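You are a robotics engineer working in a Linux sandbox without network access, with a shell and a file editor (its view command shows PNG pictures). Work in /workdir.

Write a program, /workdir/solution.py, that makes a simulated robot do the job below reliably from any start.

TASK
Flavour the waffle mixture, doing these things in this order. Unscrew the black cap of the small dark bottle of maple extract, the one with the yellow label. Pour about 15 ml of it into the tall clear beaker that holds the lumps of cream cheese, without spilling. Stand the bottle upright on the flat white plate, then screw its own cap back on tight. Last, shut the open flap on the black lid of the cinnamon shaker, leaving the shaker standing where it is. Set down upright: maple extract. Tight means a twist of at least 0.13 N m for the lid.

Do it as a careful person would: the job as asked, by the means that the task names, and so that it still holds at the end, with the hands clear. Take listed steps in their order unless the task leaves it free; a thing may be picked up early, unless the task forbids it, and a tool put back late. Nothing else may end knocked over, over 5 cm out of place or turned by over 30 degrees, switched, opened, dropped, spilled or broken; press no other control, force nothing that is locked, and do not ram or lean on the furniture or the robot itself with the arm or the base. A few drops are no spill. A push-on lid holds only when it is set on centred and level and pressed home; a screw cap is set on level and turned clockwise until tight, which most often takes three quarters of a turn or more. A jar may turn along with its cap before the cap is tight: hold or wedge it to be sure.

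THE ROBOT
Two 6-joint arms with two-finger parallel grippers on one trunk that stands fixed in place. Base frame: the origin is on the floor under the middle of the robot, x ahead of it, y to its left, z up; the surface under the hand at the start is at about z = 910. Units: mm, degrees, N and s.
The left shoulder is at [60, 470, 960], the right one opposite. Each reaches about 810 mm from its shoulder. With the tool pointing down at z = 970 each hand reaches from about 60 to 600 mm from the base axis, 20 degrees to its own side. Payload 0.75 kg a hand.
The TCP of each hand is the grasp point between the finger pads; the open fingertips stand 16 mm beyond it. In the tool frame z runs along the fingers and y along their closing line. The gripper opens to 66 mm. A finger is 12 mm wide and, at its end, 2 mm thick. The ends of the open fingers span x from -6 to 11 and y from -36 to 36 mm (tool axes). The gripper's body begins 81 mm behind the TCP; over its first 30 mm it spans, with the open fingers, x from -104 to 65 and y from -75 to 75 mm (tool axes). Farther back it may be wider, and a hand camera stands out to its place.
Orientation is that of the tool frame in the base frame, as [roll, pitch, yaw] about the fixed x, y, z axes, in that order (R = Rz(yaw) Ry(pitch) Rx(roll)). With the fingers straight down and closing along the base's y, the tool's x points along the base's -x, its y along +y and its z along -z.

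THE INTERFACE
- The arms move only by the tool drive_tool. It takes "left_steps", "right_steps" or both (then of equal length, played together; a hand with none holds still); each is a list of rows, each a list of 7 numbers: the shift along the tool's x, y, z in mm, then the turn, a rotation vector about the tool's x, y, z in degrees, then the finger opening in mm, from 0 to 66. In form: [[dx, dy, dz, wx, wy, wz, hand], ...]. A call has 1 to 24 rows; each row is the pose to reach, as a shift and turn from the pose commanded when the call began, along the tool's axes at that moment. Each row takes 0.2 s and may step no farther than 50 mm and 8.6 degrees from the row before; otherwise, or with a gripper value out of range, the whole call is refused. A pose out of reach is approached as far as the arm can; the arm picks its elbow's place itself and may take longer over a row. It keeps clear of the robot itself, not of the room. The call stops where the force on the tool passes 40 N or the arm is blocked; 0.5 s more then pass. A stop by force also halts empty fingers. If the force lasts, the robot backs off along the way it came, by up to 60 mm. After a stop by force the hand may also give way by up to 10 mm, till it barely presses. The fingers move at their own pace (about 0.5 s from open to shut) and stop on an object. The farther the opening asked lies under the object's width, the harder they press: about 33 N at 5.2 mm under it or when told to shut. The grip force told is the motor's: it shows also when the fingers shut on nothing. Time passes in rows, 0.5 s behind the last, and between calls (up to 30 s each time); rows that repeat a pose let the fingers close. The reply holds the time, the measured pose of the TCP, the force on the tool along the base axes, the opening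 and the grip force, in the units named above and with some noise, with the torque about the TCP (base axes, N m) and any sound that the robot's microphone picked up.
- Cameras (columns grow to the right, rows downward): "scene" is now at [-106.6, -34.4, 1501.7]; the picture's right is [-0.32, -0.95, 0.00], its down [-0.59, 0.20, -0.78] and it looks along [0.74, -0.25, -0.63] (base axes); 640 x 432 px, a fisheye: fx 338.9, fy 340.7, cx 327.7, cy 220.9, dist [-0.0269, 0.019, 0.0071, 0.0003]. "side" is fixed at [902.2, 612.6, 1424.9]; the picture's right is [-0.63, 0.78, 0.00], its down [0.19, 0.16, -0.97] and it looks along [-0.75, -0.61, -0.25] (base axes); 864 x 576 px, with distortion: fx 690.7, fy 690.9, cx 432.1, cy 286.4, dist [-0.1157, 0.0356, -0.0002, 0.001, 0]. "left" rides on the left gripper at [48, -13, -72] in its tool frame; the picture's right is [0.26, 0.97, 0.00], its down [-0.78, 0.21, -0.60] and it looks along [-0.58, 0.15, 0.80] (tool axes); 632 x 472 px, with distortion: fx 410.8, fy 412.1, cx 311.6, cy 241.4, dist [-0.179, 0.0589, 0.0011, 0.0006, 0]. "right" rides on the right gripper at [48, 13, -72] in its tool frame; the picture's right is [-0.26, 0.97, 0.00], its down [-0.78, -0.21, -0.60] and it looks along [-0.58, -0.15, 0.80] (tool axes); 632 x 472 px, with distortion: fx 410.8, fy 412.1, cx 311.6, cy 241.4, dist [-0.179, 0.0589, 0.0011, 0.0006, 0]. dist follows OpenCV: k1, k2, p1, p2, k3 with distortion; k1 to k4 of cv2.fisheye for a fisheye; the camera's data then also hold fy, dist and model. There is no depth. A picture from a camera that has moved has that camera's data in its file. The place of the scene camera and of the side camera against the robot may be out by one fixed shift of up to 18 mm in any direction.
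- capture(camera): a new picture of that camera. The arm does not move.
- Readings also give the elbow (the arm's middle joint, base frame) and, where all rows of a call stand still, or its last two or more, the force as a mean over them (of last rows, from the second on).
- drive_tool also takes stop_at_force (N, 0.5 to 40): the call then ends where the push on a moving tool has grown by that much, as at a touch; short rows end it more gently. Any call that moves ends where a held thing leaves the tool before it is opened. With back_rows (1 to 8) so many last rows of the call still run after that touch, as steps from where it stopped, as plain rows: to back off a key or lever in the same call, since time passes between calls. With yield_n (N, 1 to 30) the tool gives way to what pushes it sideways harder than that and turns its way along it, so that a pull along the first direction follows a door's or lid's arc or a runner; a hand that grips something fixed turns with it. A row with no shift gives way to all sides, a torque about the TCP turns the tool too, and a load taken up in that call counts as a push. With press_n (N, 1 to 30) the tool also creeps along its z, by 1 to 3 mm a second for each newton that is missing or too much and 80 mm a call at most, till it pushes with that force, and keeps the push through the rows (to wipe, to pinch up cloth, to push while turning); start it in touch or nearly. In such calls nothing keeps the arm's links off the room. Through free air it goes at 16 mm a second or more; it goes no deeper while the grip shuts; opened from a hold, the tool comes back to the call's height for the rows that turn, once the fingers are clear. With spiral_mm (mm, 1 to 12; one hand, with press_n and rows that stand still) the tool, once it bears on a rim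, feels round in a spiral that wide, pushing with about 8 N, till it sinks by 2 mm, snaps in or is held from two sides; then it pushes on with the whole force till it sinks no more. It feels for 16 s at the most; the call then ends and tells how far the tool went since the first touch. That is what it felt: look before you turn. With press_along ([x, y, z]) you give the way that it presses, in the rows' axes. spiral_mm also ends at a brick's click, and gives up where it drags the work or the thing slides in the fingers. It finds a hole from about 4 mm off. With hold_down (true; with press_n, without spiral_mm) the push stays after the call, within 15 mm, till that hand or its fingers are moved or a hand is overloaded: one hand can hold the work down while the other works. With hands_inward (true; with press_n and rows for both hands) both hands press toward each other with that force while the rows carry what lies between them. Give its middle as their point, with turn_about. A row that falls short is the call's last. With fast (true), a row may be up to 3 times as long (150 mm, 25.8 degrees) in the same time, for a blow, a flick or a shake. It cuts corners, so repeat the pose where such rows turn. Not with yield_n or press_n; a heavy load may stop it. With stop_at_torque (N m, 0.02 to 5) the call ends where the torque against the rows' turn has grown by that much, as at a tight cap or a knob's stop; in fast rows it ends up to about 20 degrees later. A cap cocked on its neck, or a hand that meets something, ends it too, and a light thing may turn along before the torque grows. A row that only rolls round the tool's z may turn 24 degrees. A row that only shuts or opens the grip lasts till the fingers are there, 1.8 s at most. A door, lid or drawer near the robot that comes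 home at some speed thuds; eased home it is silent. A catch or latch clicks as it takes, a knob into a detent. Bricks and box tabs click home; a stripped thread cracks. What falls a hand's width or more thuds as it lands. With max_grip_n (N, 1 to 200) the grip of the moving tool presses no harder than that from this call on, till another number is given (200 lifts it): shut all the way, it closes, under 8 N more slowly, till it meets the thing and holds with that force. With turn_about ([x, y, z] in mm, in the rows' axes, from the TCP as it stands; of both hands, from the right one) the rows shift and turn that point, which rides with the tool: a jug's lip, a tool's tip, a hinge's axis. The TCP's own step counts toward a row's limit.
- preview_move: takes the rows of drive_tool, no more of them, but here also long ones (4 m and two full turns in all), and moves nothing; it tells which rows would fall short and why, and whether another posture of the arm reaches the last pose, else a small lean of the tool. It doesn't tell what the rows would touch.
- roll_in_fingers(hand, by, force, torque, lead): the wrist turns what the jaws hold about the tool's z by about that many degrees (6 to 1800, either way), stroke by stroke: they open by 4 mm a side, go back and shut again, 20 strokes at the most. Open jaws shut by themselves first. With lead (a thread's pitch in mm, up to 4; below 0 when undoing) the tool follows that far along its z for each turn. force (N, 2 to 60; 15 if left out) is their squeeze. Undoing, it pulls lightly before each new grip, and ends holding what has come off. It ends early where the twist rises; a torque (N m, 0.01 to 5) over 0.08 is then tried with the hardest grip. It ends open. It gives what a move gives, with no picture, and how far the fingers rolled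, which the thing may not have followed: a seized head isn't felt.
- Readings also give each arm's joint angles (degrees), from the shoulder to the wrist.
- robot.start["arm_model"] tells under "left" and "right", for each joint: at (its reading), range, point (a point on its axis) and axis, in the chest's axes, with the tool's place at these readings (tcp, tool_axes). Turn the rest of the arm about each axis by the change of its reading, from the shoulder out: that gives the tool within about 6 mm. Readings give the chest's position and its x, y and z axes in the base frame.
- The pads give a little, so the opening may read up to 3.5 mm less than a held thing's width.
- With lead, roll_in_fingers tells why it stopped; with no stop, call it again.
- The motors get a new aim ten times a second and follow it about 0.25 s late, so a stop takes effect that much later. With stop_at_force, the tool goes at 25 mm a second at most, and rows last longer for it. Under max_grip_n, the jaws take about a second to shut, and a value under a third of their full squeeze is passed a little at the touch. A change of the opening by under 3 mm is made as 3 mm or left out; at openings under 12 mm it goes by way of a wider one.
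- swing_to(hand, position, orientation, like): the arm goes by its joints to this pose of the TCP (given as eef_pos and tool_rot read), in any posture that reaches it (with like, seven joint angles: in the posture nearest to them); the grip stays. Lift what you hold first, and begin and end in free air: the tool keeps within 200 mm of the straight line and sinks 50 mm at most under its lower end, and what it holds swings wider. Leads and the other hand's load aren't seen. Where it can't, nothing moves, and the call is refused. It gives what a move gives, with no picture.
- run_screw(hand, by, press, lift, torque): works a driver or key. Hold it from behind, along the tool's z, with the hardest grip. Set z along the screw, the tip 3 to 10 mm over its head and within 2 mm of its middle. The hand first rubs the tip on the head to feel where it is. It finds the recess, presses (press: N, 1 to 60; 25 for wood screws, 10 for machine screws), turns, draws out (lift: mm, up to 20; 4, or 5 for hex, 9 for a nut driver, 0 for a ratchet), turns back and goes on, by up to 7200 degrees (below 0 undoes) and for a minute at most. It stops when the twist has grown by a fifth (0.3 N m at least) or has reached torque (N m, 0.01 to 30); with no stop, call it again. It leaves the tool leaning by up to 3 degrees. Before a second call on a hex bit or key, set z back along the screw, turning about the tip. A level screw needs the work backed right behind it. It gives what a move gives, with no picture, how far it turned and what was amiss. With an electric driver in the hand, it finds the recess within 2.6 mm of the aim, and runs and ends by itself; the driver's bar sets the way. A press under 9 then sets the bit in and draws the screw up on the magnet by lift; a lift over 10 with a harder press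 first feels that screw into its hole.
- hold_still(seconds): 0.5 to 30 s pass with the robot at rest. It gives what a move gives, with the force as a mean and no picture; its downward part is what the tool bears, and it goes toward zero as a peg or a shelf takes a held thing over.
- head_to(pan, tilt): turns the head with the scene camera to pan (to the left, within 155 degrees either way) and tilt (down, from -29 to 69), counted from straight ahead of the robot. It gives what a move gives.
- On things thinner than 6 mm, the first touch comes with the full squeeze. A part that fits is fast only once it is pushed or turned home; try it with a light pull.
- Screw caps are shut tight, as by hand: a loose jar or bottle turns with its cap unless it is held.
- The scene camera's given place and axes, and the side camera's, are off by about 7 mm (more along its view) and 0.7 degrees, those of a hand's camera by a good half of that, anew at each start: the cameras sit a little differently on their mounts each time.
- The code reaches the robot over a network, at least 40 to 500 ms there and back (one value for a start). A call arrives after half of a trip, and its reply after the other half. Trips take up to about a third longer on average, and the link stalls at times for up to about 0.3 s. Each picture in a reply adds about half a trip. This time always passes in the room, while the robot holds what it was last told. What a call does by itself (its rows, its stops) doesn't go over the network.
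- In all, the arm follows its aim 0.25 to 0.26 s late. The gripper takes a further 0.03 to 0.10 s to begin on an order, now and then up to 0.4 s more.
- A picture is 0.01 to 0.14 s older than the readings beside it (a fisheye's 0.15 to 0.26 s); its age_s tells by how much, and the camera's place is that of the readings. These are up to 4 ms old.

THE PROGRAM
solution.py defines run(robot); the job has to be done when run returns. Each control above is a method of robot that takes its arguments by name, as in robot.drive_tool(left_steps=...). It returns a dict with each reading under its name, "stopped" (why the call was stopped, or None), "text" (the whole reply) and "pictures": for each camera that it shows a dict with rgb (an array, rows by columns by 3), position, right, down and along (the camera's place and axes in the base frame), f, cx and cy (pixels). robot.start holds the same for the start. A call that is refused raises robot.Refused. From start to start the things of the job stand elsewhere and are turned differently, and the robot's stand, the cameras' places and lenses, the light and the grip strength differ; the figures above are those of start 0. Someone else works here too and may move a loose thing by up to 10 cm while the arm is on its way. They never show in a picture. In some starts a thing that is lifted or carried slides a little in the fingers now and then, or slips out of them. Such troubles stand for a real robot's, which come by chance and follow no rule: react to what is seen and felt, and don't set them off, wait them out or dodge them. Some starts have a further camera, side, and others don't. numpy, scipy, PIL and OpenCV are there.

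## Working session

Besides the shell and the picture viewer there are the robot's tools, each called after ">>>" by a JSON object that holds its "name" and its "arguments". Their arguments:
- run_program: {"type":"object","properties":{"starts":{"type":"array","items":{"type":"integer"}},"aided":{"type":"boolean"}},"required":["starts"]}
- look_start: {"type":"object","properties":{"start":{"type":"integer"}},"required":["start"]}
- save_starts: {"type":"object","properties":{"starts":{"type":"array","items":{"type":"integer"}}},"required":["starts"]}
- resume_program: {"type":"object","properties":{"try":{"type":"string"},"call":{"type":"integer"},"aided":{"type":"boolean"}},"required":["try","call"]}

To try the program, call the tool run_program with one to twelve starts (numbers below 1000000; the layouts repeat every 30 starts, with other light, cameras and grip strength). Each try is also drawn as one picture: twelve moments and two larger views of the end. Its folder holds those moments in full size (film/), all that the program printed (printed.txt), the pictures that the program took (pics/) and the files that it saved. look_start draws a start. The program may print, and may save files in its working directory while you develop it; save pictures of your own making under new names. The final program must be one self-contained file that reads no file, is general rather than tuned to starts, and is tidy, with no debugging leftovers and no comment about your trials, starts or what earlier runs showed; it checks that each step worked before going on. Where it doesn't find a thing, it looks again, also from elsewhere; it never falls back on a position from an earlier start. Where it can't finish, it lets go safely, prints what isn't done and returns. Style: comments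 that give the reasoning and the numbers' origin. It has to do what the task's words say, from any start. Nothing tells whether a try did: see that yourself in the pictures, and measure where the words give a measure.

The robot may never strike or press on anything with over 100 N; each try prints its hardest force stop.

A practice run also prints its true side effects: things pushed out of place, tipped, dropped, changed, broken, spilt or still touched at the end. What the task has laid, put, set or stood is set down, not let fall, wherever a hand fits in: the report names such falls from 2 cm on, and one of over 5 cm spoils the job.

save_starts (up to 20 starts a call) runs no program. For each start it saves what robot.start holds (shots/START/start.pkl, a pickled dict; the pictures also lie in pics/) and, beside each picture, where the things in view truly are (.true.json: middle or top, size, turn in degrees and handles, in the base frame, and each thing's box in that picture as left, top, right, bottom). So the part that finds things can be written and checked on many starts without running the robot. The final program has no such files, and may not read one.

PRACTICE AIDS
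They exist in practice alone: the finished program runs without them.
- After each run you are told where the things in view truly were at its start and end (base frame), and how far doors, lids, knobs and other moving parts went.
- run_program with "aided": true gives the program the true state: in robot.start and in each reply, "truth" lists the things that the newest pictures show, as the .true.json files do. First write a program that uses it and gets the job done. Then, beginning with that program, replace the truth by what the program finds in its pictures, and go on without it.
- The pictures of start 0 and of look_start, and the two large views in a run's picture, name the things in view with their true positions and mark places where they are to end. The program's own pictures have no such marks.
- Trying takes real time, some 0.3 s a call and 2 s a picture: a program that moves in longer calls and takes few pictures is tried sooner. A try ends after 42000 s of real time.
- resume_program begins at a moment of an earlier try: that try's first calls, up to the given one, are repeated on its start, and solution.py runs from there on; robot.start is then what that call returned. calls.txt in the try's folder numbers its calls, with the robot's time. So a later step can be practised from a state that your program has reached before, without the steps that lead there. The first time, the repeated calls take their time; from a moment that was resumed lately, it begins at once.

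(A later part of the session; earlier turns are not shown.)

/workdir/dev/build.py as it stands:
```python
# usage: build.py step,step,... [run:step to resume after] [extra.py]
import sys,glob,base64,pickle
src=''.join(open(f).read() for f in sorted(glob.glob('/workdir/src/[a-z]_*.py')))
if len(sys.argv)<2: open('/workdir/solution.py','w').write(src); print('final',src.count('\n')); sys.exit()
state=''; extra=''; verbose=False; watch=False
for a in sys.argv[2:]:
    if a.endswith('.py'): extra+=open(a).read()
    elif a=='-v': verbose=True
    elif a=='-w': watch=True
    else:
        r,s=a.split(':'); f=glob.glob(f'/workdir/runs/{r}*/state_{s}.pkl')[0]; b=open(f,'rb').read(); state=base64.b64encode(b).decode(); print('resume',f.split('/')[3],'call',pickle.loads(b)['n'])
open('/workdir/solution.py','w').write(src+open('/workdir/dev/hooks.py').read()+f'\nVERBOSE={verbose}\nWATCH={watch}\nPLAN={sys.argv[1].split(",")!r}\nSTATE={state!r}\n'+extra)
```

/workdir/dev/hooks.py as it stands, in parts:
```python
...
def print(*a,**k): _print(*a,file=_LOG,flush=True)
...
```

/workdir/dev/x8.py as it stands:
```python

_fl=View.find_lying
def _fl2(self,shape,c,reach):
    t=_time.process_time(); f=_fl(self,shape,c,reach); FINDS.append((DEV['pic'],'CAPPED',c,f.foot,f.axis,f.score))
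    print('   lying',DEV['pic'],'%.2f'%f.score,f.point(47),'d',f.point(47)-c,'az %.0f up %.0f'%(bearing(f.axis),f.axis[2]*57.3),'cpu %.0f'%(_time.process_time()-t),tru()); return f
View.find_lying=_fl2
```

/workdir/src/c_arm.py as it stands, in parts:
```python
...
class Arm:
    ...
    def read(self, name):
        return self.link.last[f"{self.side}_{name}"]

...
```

```bash
cd /workdir; for d in runs/060_*; do echo "## $d"; grep -E "dropped|lying|fallen|FAIL|STOP|way|fingers 0|stood|heard" $d/log.txt | cut -c1-175; done
```

```text
## runs/060_start101
   way (50, 0, 0, 45.0) cpu 3.2 bias [0. 0. 0.]
   way (50, 0, 0, 45.0) cpu 3.2 bias [21.  -4.3  0. ]
   way (50, 0, 0, 45.0) cpu 3.2 bias [19.9 -3.9  0. ]
   fingers 0 16 right [555.4 -44.4 949. ] q [40.9 39.2 59.9 -0.9 43.5  0. ] lead [-0.2 -0.3  0.   0.7  0.  -0.4] gap 38.6 F [-7.1, -6.3, 0.1] T -0.02
dropped 22 [549.4 -53.3 977.6] maple  [599.0, -46.0, 930.0] y44.0 t90 | lid [627.0, -75.0, 930.0] y44.0 t90 | rel 0
   lying (26, 'scene') 0.80 [610.5 -39.4 913.1] d [ 61.1  13.8 -16.9] az -47 up 1 cpu 9 maple  [599.0, -46.0, 930.0] y44.0 t90 | lid [627.0, -75.0, 930.0] y44.0 t90 | rel 0
FAIL fetch_bottle [('fetch_bottle', 1173), ('_ff2', 1843), ('fetch_fallen', 1131)] <run_path>.Trouble: no room or reach to take the fallen bottle
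## runs/060_start49
   way (50, 0, 0, 45.0) cpu 3.4 bias [0. 0. 0.]
   way (50, 0, 0, 45.0) cpu 3.2 bias [24.   3.1  0. ]
   way (50, 0, 0, 45.0) cpu 3.5 bias [22.9  4.1  0. ]
   fingers 0 16 right [421.8  98.1 953.4] q [57.5 42.2 54.9  0.1 42.3  0.2] lead [-0.1 -0.2 -0.4  0.8 -0.2 -0.2] gap 38.8 F [-13.5, -22.9, -0.1] T -0.03
dropped 24 [416.9  87.1 987.6] maple  [432.0, 81.0, 956.0] y-3.0 t0 | lid [431.0, 81.0, 996.0] y-3.0 t0 | rel 0
   lying (28, 'scene') 0.38 [422.7  93.3 922.1] d [ 5.8  6.2 -7.9] az -10 up 0 cpu 13 maple  [432.0, 81.0, 955.0] y-3.0 t0 | lid [432.0, 81.0, 995.0] y-3.0 t0 | rel 0
   way (50, 0, 0, 45.0) cpu 2.8 bias [17.4 -1.2  0. ]
   way (50, 0, 0, 45.0) cpu 3.1 bias [25.2  2.8  0. ]
   fingers 0 41 right [436.4  83.8 952.7] q [55.8 41.7 55.6 -0.2 43.  -0.1] lead [-0.  -0.1 -0.7  0.7 -0.  -0.2] gap 38.9 F [-12.8, -19.9, -0.2] T 0.04
   lying (69, 'scene') 0.38 [417.   85.9 924.1] d [-15.3   8.4  -5.9] az -10 up 1 cpu 13 maple  [427.0, 75.0, 955.0] y-3.0 t0 | lid [427.0, 75.0, 995.0] y-3.0 t0 | rel 0
   way (50, 0, 0, 45.0) cpu 3.0 bias [20.2  0.1  0. ]
   way (50, 0, 0, 45.0) cpu 2.6 bias [24.9  3.4  0. ]
   fingers 0 78 right [427.7  72.  949.2] q [55.9 38.1 63.  -0.2 38.9 -0.2] lead [ 0.1 -0.  -0.7  0.5 -0.4 -0.1] gap 38.9 F [-10.0, -14.0, -0.6] T -0.01
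   lying (110, 'scene') 0.39 [412.4  80.2 923. ] d [-8.7 14.3 -7. ] az -10 up 1 cpu 16 maple  [422.0, 69.0, 955.0] y-2.0 t0 | lid [422.0, 69.0, 995.0] y-2.0 t0 | rel 0
   way (62, 0, 0, 45.0) cpu 1.8 bias [14.7 -5.   0. ]
   way (62, 0, 0, 45.0) cpu 2.1 bias [16.6 -5.5  0. ]
   fingers 0 120 right [419.7  64.4 949.5] q [56.2 44.6 46.2 -0.4 62.1  0.1] lead [ 0.1 -0.6  0.3  0.3 -0.3  0.3] gap 38.9 F [-9.9, -13.9, -0.6] T 0.04
   stood [ 463.8 -450.9  907.7]
   way (90, 0, 0, 45.0) cpu 0.1 bias [12.2 -6.9  0. ]
   way (90, 0, 0, 45.0) cpu 0.1 bias [ 13.1 -16.7   0. ]
   fingers 0 153 right [ 462.2 -448.3  952.8] q [ 3.2 11.7 95.6 -0.4 73.5  0.1] lead [ 0.  -0.4  0.7 -0.  -0.2 -0.1] gap 38.7 F [-0.8, -0.6, 7.7] T 0.02
   fingers 0 171 left [ 120.4  -43.2 1017.3] q [ 82.8  11.6 126.9  -1.6 -48.5  -1.8] lead [ 0.  -1.2  0.1  0.2 -0.6  0.1] gap 35.6 F [0.2, -10.5, -0.9] T 0.11
## runs/060_start61
   way (62, 60, 0, 45.0) cpu 2.4 bias [0. 0. 0.]
   way (62, 60, 0, 45.0) cpu 2.9 bias [ 18.9 -28.1   0. ]
   way (62, 60, 0, 45.0) cpu 2.3 bias [ 18.6 -24.6   0. ]
   fingers 0 27 right [ 560.5 -154.7  952.3] q [ 23.7  43.5  48.1  26.5  78.4 -72. ] lead [-0.1 -2.3  0.6  0.6 -0.3 -0.4] gap 38.4 F [26.4, 11.4, 2.1] T 0.17
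dropped 33 [ 557.2 -161.7  975.8] maple  [562.0, -139.0, 955.0] y100.0 t0 | lid [562.0, -139.0, 995.0] y100.0 t0 | rel 0
   lying (37, 'scene') 0.36 [ 575.8 -123.1  916.5] d [ 18.6  38.6 -13.5] az 40 up 0 cpu 9 maple  [562.0, -139.0, 955.0] y100.0 t0 | lid [562.0, -139.0, 995.0] y100.0 t0 | rel 
   way (62, 60, 0, 45.0) cpu 2.3 bias [ 18.1 -30.6   0. ]
   way (50, 60, 0, 45.0) cpu 2.2 bias [ 16.7 -26.3   0. ]
   way (50, 60, 0, 45.0) cpu 1.9 bias [ 16.  -24.8   0. ]
   fingers 0 53 right [ 567.8 -152.9  953.3] q [ 20.3  42.7  53.9  39.5  73.1 -81. ] lead [-0.  -2.5  0.3  0.9 -0.3 -0.5] gap 38.8 F [20.1, 7.3, -1.0] T 0.31
   stood [ 422.6 -585.   909.2]
   way (90, 0, 0, 45.0) cpu 0.1 bias [ 14.6 -26.6   0. ]
   way (90, 0, 0, 45.0) cpu 0.1 bias [  4.7 -35.2   0. ]
   fingers 0 84 right [ 419.1 -584.9  955.9] q [-17.7   6.7 101.9  -0.   72.   -0.2] lead [ 0.2  0.4  0.1 -0.2 -0.3  0.4] gap 38.2 F [3.0, -1.5, 8.5] T 0.04
   fingers 0 105 left [ 120.5  -33.3 1007.4] q [ 82.3  10.9 129.3  -3.  -48.6   5.1] lead [ 0.1 -1.6  0.1 -0.2  0.1  0.1] gap 35.5 F [1.9, -8.1, 0.4] T -0.06
## runs/060_start62
   way (62, 0, 0, 45.0) cpu 0.2 bias [0. 0. 0.]
   way (62, 0, 0, 45.0) cpu 0.3 bias [ 2.5 -1.8  0. ]
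   fingers 0 13 right [ 262.4 -153.7  950.1] q [ 57.4  -7.8 125.   -0.   35.9   0.9] lead [-0.4  0.  -0.5  1.4 -0.1 -1.3] gap 38.8 F [-4.3, -5.0, 1.5] T -0.02
    > 17 heard: thud, thud, thud
dropped 19 [ 263.4 -156.3  989.3] maple  [311.0, -161.0, 20.0] y-151.0 t90 | lid [274.0, -157.0, 1032.0] y-127.0 t18 | rel 24
   lying (23, 'scene') 0.25 [545.2 123.7 924.5] d [281.8 280.   -5.5] az 13 up -4 cpu 14 maple  [311.0, -161.0, 20.0] y-151.0 t90 | lid [274.0, -157.0, 1032.0] y-127.0 t18 | r
FAIL fetch_bottle [('fetch_bottle', 1173), ('fetch_standing', 1158), ('pick_bottle', 1027), ('survey', 885)] <run_path>.Trouble: cannot find the bottle
## runs/060_start64
   way (90, 0, 0, 45.0) cpu 0.1 bias [0. 0. 0.]
   way (90, 0, 0, 45.0) cpu 0.0 bias [-11.6  -8.2   0. ]
   fingers 0 12 right [ 293.3 -275.   954.7] q [ 39.7  -6.2 117.8   0.2  69.   -0.4] lead [ 0.1  0.2  0.4  0.4 -0.5 -0.3] gap 38.8 F [0.8, 1.5, 7.8] T 0.03
dropped 18 [ 359.2 -224.7 1017. ] maple  [329.0, -249.0, 930.0] y131.0 t90 | lid [299.0, -276.0, 930.0] y132.0 t90 | rel 1
   lying (22, 'scene') 0.86 [ 344.6 -250.   924.1] d [-14.6 -25.3  -5.9] az -135 up -3 cpu 14 maple  [329.0, -249.0, 930.0] y131.0 t90 | lid [299.0, -276.0, 930.0] y132.0 t90 
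   lying (24, 'right') 0.72 [ 323.  -255.5  928.3] d [-2.3  0.3 -1.7] az -141 up 1 cpu 2 maple  [329.0, -249.0, 930.0] y131.0 t90 | lid [299.0, -276.0, 930.0] y132.0 t90 | rel
   lying (31, 'right') 0.78 [ 324.9 -255.2  929. ] d [1.8 0.3 0.7] az -142 up 1 cpu 1 maple  [329.0, -249.0, 930.0] y131.0 t90 | lid [299.0, -276.0, 930.0] y132.0 t90 | rel 1
   fingers 0 34 right [ 320.8 -258.7  931.3] q [  39.3    0.9  114.3   -0.6   64.8 -164.8] lead [-0.   0.3  0.2  0.4 -0.1 -0.1] gap 37.1 F [-3.8, -3.9, 1.6] T 0.01
   fallen fetched True 38 maple  [106.0, -34.0, 1033.0] y-60.0 t3 | lid [104.0, -35.0, 1073.0] y-60.0 t3 | rel 0
   fingers 0 48 left [ 107.   -34.5 1013.1] q [ 84.6  11.4 129.5  -0.3 -52.   -0.7] lead [-0.  -0.2 -0.7  0.4 -0.2 -0. ] gap 36.4 F [-2.2, 9.3, 0.9] T 0.01
## runs/060_start68
   way (50, -30, 0, 45.0) cpu 2.3 bias [0. 0. 0.]
   way (50, -30, 0, 45.0) cpu 2.5 bias [ 17.8 -23.6   0. ]
   way (50, -30, 0, 45.0) cpu 2.2 bias [ 20.  -14.5   0. ]
   fingers 0 20 right [365.9   8.  950.3] q [ 65.4  25.4  84.  -34.5  44.4  59.3] lead [ 0.2 -0.3 -0.3  0.9 -0.2 -0.4] gap 38.5 F [-2.5, -6.6, 1.5] T 0.01
dropped 26 [356.2  -1.3 986.6] maple  [351.0, 37.0, 955.0] y-133.0 t0 | lid [351.0, 37.0, 995.0] y-133.0 t0 | rel 0
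   lying (30, 'scene') 0.33 [344.6  41.  922. ] d [-11.6  42.3  -8. ] az -2 up 0 cpu 14 maple  [351.0, 37.0, 955.0] y-133.0 t0 | lid [351.0, 37.0, 995.0] y-133.0 t0 | rel 0
   way (50, -30, 0, 45.0) cpu 1.9 bias [ 13.4 -23.3   0. ]
   way (50, -30, 0, 45.0) cpu 1.8 bias [ 19.9 -20.5   0. ]
   fingers 0 45 right [352.8  12.3 949.3] q [ 67.   24.4  86.3 -36.7  42.6  60.2] lead [-0.3 -2.1 -0.3  0.5 -0.5 -0.3] gap 38.9 F [2.8, 7.8, -0.2] T -0.03
   stood [ 405.8 -628.8  902.4]
   way (90, 0, 0, 45.0) cpu 0.0 bias [ 14.  -23.4   0. ]
   way (90, 0, 0, 45.0) cpu 0.1 bias [ -1.7 -30.    0. ]
   way (90, 0, 0, 45.0) cpu 0.0 bias [  2.3 -31.9   0. ]
   fingers 0 85 right [ 404.2 -633.7  952.7] q [-25.3   7.8 101.   -0.3  71.9   0.1] lead [ 0.1  0.1 -0.  -0.4  0.1  0.4] gap 38.5 F [-0.4, 0.7, 3.1] T 0.0
   fingers 0 104 left [ 111.4  -35.3 1006. ] q [ 84.   12.3 129.3  -0.6 -51.9   2. ] lead [-0.  -0.3 -0.5 -0.4 -0.5  0. ] gap 35.3 F [0.0, 13.2, -0.2] T -0.2
## runs/060_start70
   way (50, -45, 0, 45.0) cpu 1.4 bias [0. 0. 0.]
   way (50, -45, 0, 45.0) cpu 1.7 bias [16.8 -4.7  0. ]
   way (50, -45, 0, 45.0) cpu 1.1 bias [15.  -4.8  0. ]
   fingers 0 16 right [371.6 -17.5 953.9] q [ 66.7  25.5  83.8 -42.   53.5  76.3] lead [-0.2 -0.3  0.2  0.4 -0.4 -0. ] gap 38.2 F [-2.9, -6.4, 1.6] T 0.08
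dropped 23 [364.5 -24.3 991.9] maple  [362.0, 6.0, 955.0] y-28.0 t0 | lid [362.0, 6.0, 995.0] y-28.0 t0 | rel 0
   lying (27, 'scene') 0.38 [360.1   2.8 921.5] d [-4.4 27.  -8.5] az -12 up 0 cpu 14 maple  [362.0, 6.0, 955.0] y-28.0 t0 | lid [362.0, 6.0, 995.0] y-28.0 t0 | rel 0
   way (50, -45, 0, 45.0) cpu 1.7 bias [13.3 -6.6  0. ]
   way (50, -45, 0, 45.0) cpu 1.5 bias [18.4 -2.   0. ]
   fingers 0 38 right [364.4  -7.1 952.4] q [ 67.7  27.   81.2 -40.3  55.2  75.6] lead [-0.2 -0.1  0.1  0.5 -0.2 -0.4] gap 39.0 F [0.5, 4.4, 5.5] T -0.2
   stood [ 439.6 -439.4  906.2]
   way (90, 0, 0, 45.0) cpu 0.1 bias [11.4 -6.   0. ]
   way (90, 0, 0, 45.0) cpu 0.0 bias [-6.4 -1.9  0. ]
   way (90, 0, 0, 45.0) cpu 0.0 bias [-4.7 -1.6  0. ]
   fingers 0 72 right [ 437.9 -441.3  954.5] q [  4.4   7.1 101.6  -0.1  71.8  -0.4] lead [-0.2  0.3  0.3  0.2 -0.2 -0.1] gap 39.0 F [-7.4, 0.5, 2.4] T -0.01
   fingers 0 88 left [ 103.   -31.9 1015.8] q [ 85.5  12.1 130.2   1.1 -56.    0.4] lead [-0.  -0.4 -0.6  0.1  0.5 -0.4] gap 35.9 F [-2.2, 10.6, 2.0] T 0.07
## runs/060_start72
   way (50, 60, 0, 45.0) cpu 1.5 bias [0. 0. 0.]
   way (50, 60, 0, 45.0) cpu 0.8 bias [-39.8  -1.2   0. ]
   way (50, 60, 0, 45.0) cpu 0.9 bias [-39.1   1.    0. ]
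   fingers 0 19 right [ 482.9 -170.1  952.6] q [ 21.7  26.3  82.3  41.9  66.1 -90.8] lead [ 0.1 -2.  -0.   0.8  0.1 -0.1] gap 38.6 F [-0.8, -0.9, -1.5] T -0.11
dropped 25 [ 476.6 -179.2  995.1] maple  [491.0, -175.0, 956.0] y-123.0 t36 | lid [468.0, -181.0, 988.0] y-123.0 t36 | rel 0
   lying (29, 'scene') 0.77 [ 492.2 -182.   919.9] d [ 15.6  -2.8 -10.1] az -158 up -8 cpu 10 maple  [459.0, -184.0, 930.0] y-74.0 t90 | lid [421.0, -195.0, 930.0] y-74.0 t90 
   lying (31, 'right') 0.74 [ 447.  -192.1  927.1] d [ 6.8 -9.8 -2.9] az -163 up 0 cpu 2 maple  [459.0, -184.0, 930.0] y-74.0 t90 | lid [421.0, -195.0, 930.0] y-74.0 t90 | rel
   lying (34, 'right') 0.72 [ 445.8 -188.6  926.6] d [-1.2  3.6 -0.5] az -163 up 1 cpu 1 maple  [459.0, -184.0, 930.0] y-74.0 t90 | lid [421.0, -195.0, 930.0] y-74.0 t90 | rel
   fingers 0 38 right [ 458.4 -185.   933.8] q [36.7 19.  90.  -3.4 55.9 22.1] lead [-0.   0.1  0.   0.6 -0.2  0. ] gap 38.4 F [-0.7, -1.0, 5.3] T -0.05
   STOP 39 stopped in row 7 (right hand): the held thing left the tool; the commanded pose is now the measured one
   lying (43, 'scene') 0.79 [ 480.5 -170.6  924.2] d [42.  27.4 -5.8] az -159 up -8 cpu 10 maple  [453.0, -174.0, 930.0] y-76.0 t90 | lid [414.0, -184.0, 930.0] y-76.0 t90 | r
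   lying (45, 'right') 0.75 [ 440.7 -183.   927. ] d [  7.6 -10.5  -3. ] az -165 up -0 cpu 2 maple  [453.0, -174.0, 930.0] y-76.0 t90 | lid [414.0, -184.0, 930.0] y-76.0 t90 |
   lying (50, 'right') 0.72 [ 439.7 -178.9  927.5] d [-1.   4.1  0.5] az -164 up 1 cpu 1 maple  [453.0, -174.0, 930.0] y-76.0 t90 | lid [414.0, -184.0, 930.0] y-76.0 t90 | rel
   fingers 0 53 right [ 450.7 -177.   936. ] q [39.2 19.7 88.4 -6.8 58.8 27.6] lead [ 0.   0.7 -0.4 -0.1 -0.1  0.2] gap 38.2 F [-7.1, -6.2, -0.4] T -0.01
   stood [ 430.4 -540.   907.4]
   fallen fetched False 71 maple  [434.0, -545.0, 930.0] y-102.0 t90 | lid [395.0, -536.0, 930.0] y-102.0 t90 | rel 0
   lying (75, 'scene') 0.69 [ 457.8 -551.2  922.4] d [ 30.3 -10.6  -7.6] az 174 up -5 cpu 7 maple  [434.0, -545.0, 930.0] y-102.0 t90 | lid [395.0, -536.0, 930.0] y-102.0 t90 
   lying (77, 'right') 0.78 [ 413.6 -547.1  930. ] d [4.7 0.3 0. ] az 169 up 3 cpu 2 maple  [434.0, -545.0, 930.0] y-102.0 t90 | lid [395.0, -536.0, 930.0] y-102.0 t90 | rel 0
   lying (85, 'right') 0.85 [ 416.  -544.7  930.4] d [2.4 2.4 0.3] az 169 up 2 cpu 1 maple  [434.0, -545.0, 930.0] y-102.0 t90 | lid [395.0, -536.0, 930.0] y-102.0 t90 | rel 0
   fingers 0 89 right [ 410.7 -543.8  932.8] q [-12.    4.3 109.7   0.3  65.2 164.7] lead [ 0.2  0.4 -0.1 -1.1  0.3  0.6] gap 37.0 F [0.7, -0.6, 4.8] T 0.01
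   fallen fetched True 95 maple  [126.0, -45.0, 1037.0] y173.0 t9 | lid [126.0, -52.0, 1076.0] y173.0 t9 | rel 0
   fingers 0 106 left [ 131.5  -51.5 1024.9] q [ 80.7   8.6 123.   -7.  -35.   12.2] lead [ 0.2 -0.1  0.2  0.  -0.7 -0.2] gap 33.8 F [-1.1, -1.1, 5.3] T 0.44
## runs/060_start75
   way (75, 45, 0, 45.0) cpu 0.9 bias [0. 0. 0.]
   way (75, 45, 0, 45.0) cpu 1.4 bias [20.  -6.2  0. ]
   way (75, 45, 0, 45.0) cpu 1.4 bias [19.3 -5.8  0. ]
   fingers 0 17 right [ 539.7 -179.5  954.5] q [ 27.3  37.2  55.8  11.3  78.1 -50.9] lead [ 0.2 -1.7  0.4  0.5 -0.4 -0.1] gap 38.1 F [-5.3, -3.6, 0.1] T -0.06
dropped 23 [ 610.8 -156.2 1020.2] maple  [595.0, -173.0, 930.0] y121.0 t90 | lid [560.0, -193.0, 930.0] y121.0 t90 | rel 0
   lying (27, 'scene') 0.65 [ 599.5 -182.   912. ] d [-11.3 -25.8 -18. ] az -142 up -4 cpu 8 maple  [595.0, -173.0, 930.0] y121.0 t90 | lid [560.0, -193.0, 930.0] y121.0 t90 |
   lying (29, 'right') 0.64 [ 593.5 -184.9  924.5] d [ 0.1 -0.7 -5.5] az -151 up 1 cpu 2 maple  [595.0, -173.0, 930.0] y121.0 t90 | lid [560.0, -193.0, 930.0] y121.0 t90 | rel
   lying (41, 'right') 0.55 [ 592.  -184.1  926.7] d [-1.5  0.8  2.3] az -151 up 2 cpu 1 maple  [595.0, -173.0, 930.0] y121.0 t90 | lid [560.0, -193.0, 930.0] y121.0 t90 | rel
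   fingers 0 45 right [ 599.7 -179.8  932.1] q [26.4 36.  65.6  7.6 50.3 -5.4] lead [ 0.1 -0.1  0.3  0.3 -0.3  0.1] gap 38.1 F [-4.8, -1.6, 3.8] T 0.04
   stood [ 423.  -586.3  905.5]
   fallen fetched False 65 maple  [419.0, -582.0, 930.0] y74.0 t90 | lid [380.0, -571.0, 930.0] y74.0 t90 | rel 0
   lying (69, 'scene') 0.74 [ 418.1 -595.7  910.4] d [ -0.9 -11.3 -19.6] az 173 up -5 cpu 8 maple  [419.0, -582.0, 930.0] y74.0 t90 | lid [380.0, -571.0, 930.0] y74.0 t90 | re
   lying (71, 'right') 0.72 [ 409.3 -587.   929.4] d [-7.1 -3.6 -0.6] az 161 up 2 cpu 2 maple  [419.0, -582.0, 930.0] y74.0 t90 | lid [380.0, -571.0, 930.0] y74.0 t90 | rel 0
   lying (78, 'right') 0.85 [ 410.2 -587.8  928.2] d [ 1.  -0.9 -1.2] az 161 up 1 cpu 1 maple  [419.0, -582.0, 930.0] y74.0 t90 | lid [380.0, -571.0, 930.0] y74.0 t90 | rel 0
   fingers 0 82 right [ 405.4 -586.4  930.9] q [ -18.6    6.2  107.7    0.    66.4 -164.6] lead [ 0.1  0.2  0.4 -0.2 -0.3 -0. ] gap 37.0 F [2.8, -0.7, 5.7] T 0.09
   fallen fetched True 88 maple  [110.0, -36.0, 1035.0] y-35.0 t3 | lid [108.0, -36.0, 1075.0] y-35.0 t3 | rel 0
   fingers 0 101 left [  87.1  -47.1 1012.7] q [ 88.5  12.8 127.    5.  -50.6  -6.9] lead [-0.2 -0.2 -0.6  0.  -0.4  0. ] gap 35.9 F [-2.3, 11.0, 3.8] T 0.17
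## runs/060_start93
   way (50, 0, 0, 45.0) cpu 1.9 bias [0. 0. 0.]
   way (50, 0, 0, 45.0) cpu 2.4 bias [ 22.4 -15.9   0. ]
   way (50, 0, 0, 45.0) cpu 3.4 bias [29.7 -5.7  0. ]
   fingers 0 17 right [462.2  -4.5 950.6] q [49.3 30.1 75.9 -0.5 35.3 -0.1] lead [-0.1 -0.1 -0.3  0.7 -0.5 -0.3] gap 38.5 F [-11.4, -12.4, 0.2] T 0.01
dropped 24 [454.2 -13.5 982.8] maple  [467.0, -12.0, 956.0] y120.0 t0 | lid [467.0, -12.0, 996.0] y120.0 t0 | rel 0
   lying (28, 'scene') 0.49 [472.7   1.3 939.6] d [18.5 14.8  9.6] az 1 up 5 cpu 11 maple  [467.0, -13.0, 955.0] y120.0 t0 | lid [467.0, -13.0, 995.0] y120.0 t0 | rel 0
   way (62, 0, 0, 45.0) cpu 2.4 bias [ 20.1 -17.4   0. ]
   way (62, 0, 0, 45.0) cpu 2.1 bias [ 22.7 -15.7   0. ]
   fingers 0 38 right [467.1 -19.4 949.3] q [47.9 34.7 64.1 -0.  54.1 -0. ] lead [-0.  -0.2 -0.4  0.7 -0.2 -0.3] gap 38.7 F [-10.3, -11.7, -0.2] T -0.01
   stood [ 401.5 -420.   907.5]
   way (90, 0, 0, 45.0) cpu 0.1 bias [ 16.4 -19.    0. ]
   way (90, 0, 0, 45.0) cpu 0.1 bias [ 13.4 -13.7   0. ]
   fingers 0 70 right [ 402.6 -418.   954. ] q [  8.5   1.4 109.1   0.2  70.   -0.2] lead [-0.1  0.2  0.3  0.1  0.1 -0.1] gap 38.5 F [3.8, -0.4, 11.4] T -0.04
   fingers 0 87 left [  96.9  -39.2 1023.8] q [ 86.8  11.  128.3   3.1 -51.7  -1.9] lead [ 0.2 -1.5 -0.1  0.1 -0.2  0. ] gap 35.8 F [2.5, -6.2, -0.5] T -0.15
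```

```bash
cd /workdir; grep -vE "find \([0-9]+, 'right'\) CAPPED|   way" runs/060_start49/log.txt | cut -c1-210 | head -40; echo; grep -h "load slid" runs/05[89]_*/log.txt runs/060_*/log.txt | awk '{printf "%s ", $3}'
```

```text
   fingers 0 16 right [421.8  98.1 953.4] q [57.5 42.2 54.9  0.1 42.3  0.2] lead [-0.1 -0.2 -0.4  0.8 -0.2 -0.2] gap 38.8 F [-13.5, -22.9, -0.1] T -0.03
dropped 24 [416.9  87.1 987.6] maple  [432.0, 81.0, 956.0] y-3.0 t0 | lid [431.0, 81.0, 996.0] y-3.0 t0 | rel 0
   fingers 66 25 right [417.1  87.2 988.2] q [ 57.4  39.3  52.8  -0.3  48.9 -39.7] lead [-0.  -2.6  0.1  0.5 -0.6  0. ] gap 65.8 F [6.7, 10.9, -2.6] T 0.05
   lying (28, 'scene') 0.38 [422.7  93.3 922.1] d [ 5.8  6.2 -7.9] az -10 up 0 cpu 13 maple  [432.0, 81.0, 955.0] y-3.0 t0 | lid [432.0, 81.0, 995.0] y-3.0 t0 | rel 0
   fingers 0 41 right [436.4  83.8 952.7] q [55.8 41.7 55.6 -0.2 43.  -0.1] lead [-0.  -0.1 -0.7  0.7 -0.  -0.2] gap 38.9 F [-12.8, -19.9, -0.2] T 0.04
   find (44, 'right') LABELLED 0.69 [421.5  63.5 983.4] d [-0.6 -1.5 -9.4] lean [-1.  -0.8]
   load slid 19.4 [36.  -0.6 49.6] [-35.9   0.2 -44.6] maple  [413.0, 57.0, 1029.0] y-2.0 t0 | rel 0
   lower 65 True [ 437.9   84.8 1016.3] by [ -5.7  -7.3 -43.9] 
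   fingers 66 66 right [432.2  77.8 973.8] q [55.8 38.8 57.1  0.  43.8 -0.2] lead [-0.1 -2.6  0.3  0.6 -0.7 -0.1] gap 65.9 F [-1.7, -3.8, -7.7] T -0.03
   lying (69, 'scene') 0.38 [417.   85.9 924.1] d [-15.3   8.4  -5.9] az -10 up 1 cpu 13 maple  [427.0, 75.0, 955.0] y-3.0 t0 | lid [427.0, 75.0, 995.0] y-3.0 t0 | rel 0
   fingers 0 78 right [427.7  72.  949.2] q [55.9 38.1 63.  -0.2 38.9 -0.2] lead [ 0.1 -0.  -0.7  0.5 -0.4 -0.1] gap 38.9 F [-10.0, -14.0, -0.6] T -0.01
   find (81, 'right') LABELLED 0.68 [412.4  51.5 980.4] d [ 0.5 -1.4 -6.4] lean [-0.4 -1. ]
   load slid 16.4 [34.7 -0.6 46.9] [-36.2   0.2 -44.4] maple  [409.0, 50.0, 1029.0] y-2.0 t1 | rel 0
   lower 106 True [ 426.7   74.3 1015. ] by [ -5.6  -8.4 -49.1] 
   fingers 66 107 right [421.6  67.  969.2] q [56.  34.7 65.8  0.2 37.9 -0.2] lead [ 0.  -2.3  0.1  0.3 -0.4  0.3] gap 65.9 F [-3.1, -5.0, -8.1] T -0.01
   lying (110, 'scene') 0.39 [412.4  80.2 923. ] d [-8.7 14.3 -7. ] az -10 up 1 cpu 16 maple  [422.0, 69.0, 955.0] y-2.0 t0 | lid [422.0, 69.0, 995.0] y-2.0 t0 | rel 0
   fingers 0 120 right [419.7  64.4 949.5] q [56.2 44.6 46.2 -0.4 62.1  0.1] lead [ 0.1 -0.6  0.3  0.3 -0.3  0.3] gap 38.9 F [-9.9, -13.9, -0.6] T 0.04
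   find (124, 'right') LABELLED 0.65 [ 405.7   49.6 1003.3] d [ 0.2 -0.2  9.7] lean [-0.4 -1.9]
   load slid 0.3 [15.2 -0.  40.5] [-26.3  -0.6 -50.9] maple  [405.0, 48.0, 1053.0] y-2.0 t2 | rel 0
   lower 142 True [ 456.6 -450.9  982.6] by [  1.2   0.3 -32. ] 
   fingers 66 143 right [ 456.1 -450.6  949. ] q [  3.2  -4.3 121.7  -1.6  34.7   1.8] lead [ 0.1 -0.   0.5 -0.1  0.2 -0. ] gap 65.8 F [-3.8, 1.2, 1.6] T 0.04
   stood [ 463.8 -450.9  907.7]
   fingers 0 153 right [ 462.2 -448.3  952.8] q [ 3.2 11.7 95.6 -0.4 73.5  0.1] lead [ 0.  -0.4  0.7 -0.  -0.2 -0.1] gap 38.7 F [-0.8, -0.6, 7.7] T 0.02
   find (156, 'right') LABELLED 0.53 [ 463.6 -448.5 1009.3] d [-0.9 -0.2 14.2] lean [-1.5 -0.2]
   load slid -4.2 [-0.6  0.3 37.2] [  1.6   0.1 -57.3] maple  [465.0, -455.0, 1050.0] y-56.0 t1 | rel 0
   find (159, 'right') LABELLED 0.66 [ 111.2  -43.6 1001.8] d [-0.8  0.6 10.7] lean [-2.   0.7]
   load slid -0.7 [-0.1  0.8 36.4] [  1.4   0.1 -57.3] maple  [114.0, -44.0, 1042.0] y-66.0 t1 | rel 0
== fetch_bottle call 159 t 304.3 real 528 maple  [114.0, -44.0, 1042.0] y-66.0 t1 | lid [113.0, -45.0, 1082.0] y-66.0 t1 | rel 0
   find (162, 'left') LABELLED 0.72 [123.9 -43.1 994.3] d [12.7  0.5 -7.5] lean [-3.1  0.5]
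   find (164, 'left') LABELLED 0.76 [122.6 -42.6 994.4] d [-1.2  0.5  0.1] lean [-2.  -1.1]
   find (167, 'left') LABELLED 0.68 [121.7 -42.2 995.2] d [-1.   0.5  0.8] lean [-2.6 -0.7]
   fingers 0 171 left [ 120.4  -43.2 1017.3] q [ 82.8  11.6 126.9  -1.6 -48.5  -1.8] lead [ 0.  -1.2  0.1  0.2 -0.6  0.1] gap 35.6 F [0.2, -10.5, -0.9] T 0.11
== hand_to_left call 171 t 326.2 real 32 maple  [113.0, -43.0, 1042.0] y-66.0 t1 | lid [112.0, -43.0, 1082.0] y-66.0 t1 | rel 0

0.2 -3.8 -3.6 -6.3 2.1 -1.1 -0.9 -2.9 -0.6 -3.8 2.3 -0.2 3.9 -3.7 -0.4 1.5 -4.8 -3.7 0.3 -3.5 -1.9 -4.8 -0.6 -4.4 -0.8 -4.4 -0.5 -0.1 -2.7 -1.8 0.6 16.4 -3.9 3.6 -0.3 -4.0 -1.1 -2.8 0.3 -0.1 -4.6 -6.2 -0.4 -4.7 1.2 -4.5 -4.0 -0.1 -5.3 0.6 -3.0 4.0 -0.9 0.2 -0.2 -4.0 -5.0 -3.8 0.2 -2.6 -1.3 -0.0 8.6 -3.6 -0.3 -4.5 20.7 0.0 -5.4 1.4 -5.0 -0.2 -5.9 -0.7 -1.5 0.7 -4.8 -2.0 -4.7 1.2 -4.7 -1.2 -0.3 -4.7 -2.8 -1.9 -1.8 19.4 16.4 0.3 -4.2 -0.7 -1.5 1.8 -0.1 -0.8 -5.5 -0.7 0.2 -3.4 -0.4 -0.5 -5.5 -0.2 
```

```bash
cd /workdir; cat src/[a-z]_*.py > /tmp/all.py; awk 'length>118 {print FILENAME":"FNR": "length}' src/*.py; awk '{print length}' /tmp/all.py | sort -n | awk '{a[int($1/10)]++} END {for (k in a) print k*10, a[k]}' | sort -n | tail -5; python3 - <<'EOF'
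import ast,re,collections
s=open('/tmp/all.py').read(); t=ast.parse(s)
names=collections.Counter(re.findall(r'[A-Za-z_]\w*',s))
for n in ast.walk(t):
    if isinstance(n,(ast.FunctionDef,ast.ClassDef)) and names[n.name]<2: print('unused def',n.name)
    if isinstance(n,ast.Name) and isinstance(n.ctx,ast.Store) and names[n.id]<2: print('unused',n.id,n.lineno)
    if isinstance(n,ast.Attribute) and isinstance(n.ctx,ast.Store) and names[n.attr]<2: print('unused attr',n.attr)
for f in ast.walk(t):
    if isinstance(f,ast.FunctionDef):
        st={n.id for n in ast.walk(f) if isinstance(n,ast.Name) and isinstance(n.ctx,ast.Store)}|{a.arg for a in f.args.args}
        ld={n.id for n in ast.walk(f) if isinstance(n,ast.Name) and isinstance(n.ctx,ast.Load)}
        if st-ld-{'_'}: print(f.name,st-ld-{'_'})
EOF
python3 dev/build.py fetch_bottle,hand_to_left,unscrew,park_cap,pour,stand_on_plate,cap_bottle,shut_flap dev/x4.py dev/x8.py; cat dev/sum.py
```

```text
src/c_arm.py:181: 119
src/d_job.py:158: 120
src/g_flap.py:24: 120
80 105
90 166
100 89
110 22
120 2
# short summary of runs: sum.py first last
import sys,glob,re
A=[a for a in sys.argv if a!='-c']
for n in range(int(A[1]),int(A[-1])+1):
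  for run in sorted(glob.glob(f'/workdir/runs/{n:03d}_start*')):
    try: L=open(run+'/log.txt').read().split('\n')
    except Exception: print(run,'no log'); continue
    out=[]
    for l in L:
        if 'STOP' in l or 'FAIL' in l or ('>' in l[:6] and 'stopped' not in l): out.append(l.strip()[:150])
        elif 'load slid' in l: out.append('slid'+l.split()[2])
        elif l.startswith('   way'): out.append(l[7:l.index(')')+1].replace(' ',''))
        elif 'mouth err' in l: out.append(l.strip())
        elif 'centred' in l and '-c' in sys.argv: out.append('\n'+l.strip())
        elif 'stood' in l: out.append('stood %.1f'%float(l.replace(']','').split()[-1]))
        elif 'seen_depth' in l: out.append('sd'+l.split()[-1])
        elif 'seated' in l: out.append('true'+l.split()[-1])
        elif 'hang_cap' in l: out.append('hc'+l.split()[-1])
    low={}
    for l in L:
        m=re.match(r"\s+find \(\d+, '(\w+)'\) (\w+) ([\d.]+)",l)
        if m: low[m[2]]=min(low.get(m[2],9),float(m[3]))
    i=[k for k,l in enumerate(L) if l.startswith(('== pick_cap','== stand_on'))]; j=[k for k,l in enumerate(L) if l.startswith(('== set_cap_on','== fetch_cap'))]
    land=sum('lower' in l for l in L[i[0]:j[0]]) if i and j else None
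    rel={l.split()[1]:int(l.split()[-1]) for l in L if l.startswith('==') and ' rel ' in l}
    if 'set_cap_on' in rel and 'cap_bottle' in rel: out.append('TURN %d'%((rel['set_cap_on']-rel['cap_bottle'])%360))
    last=[l for l in L if l.startswith('==')]
    print(run.split('/')[-1],'|',' | '.join(out),'| landings',land,'| low',low,'|',last[-1][:40] if last else '')
```

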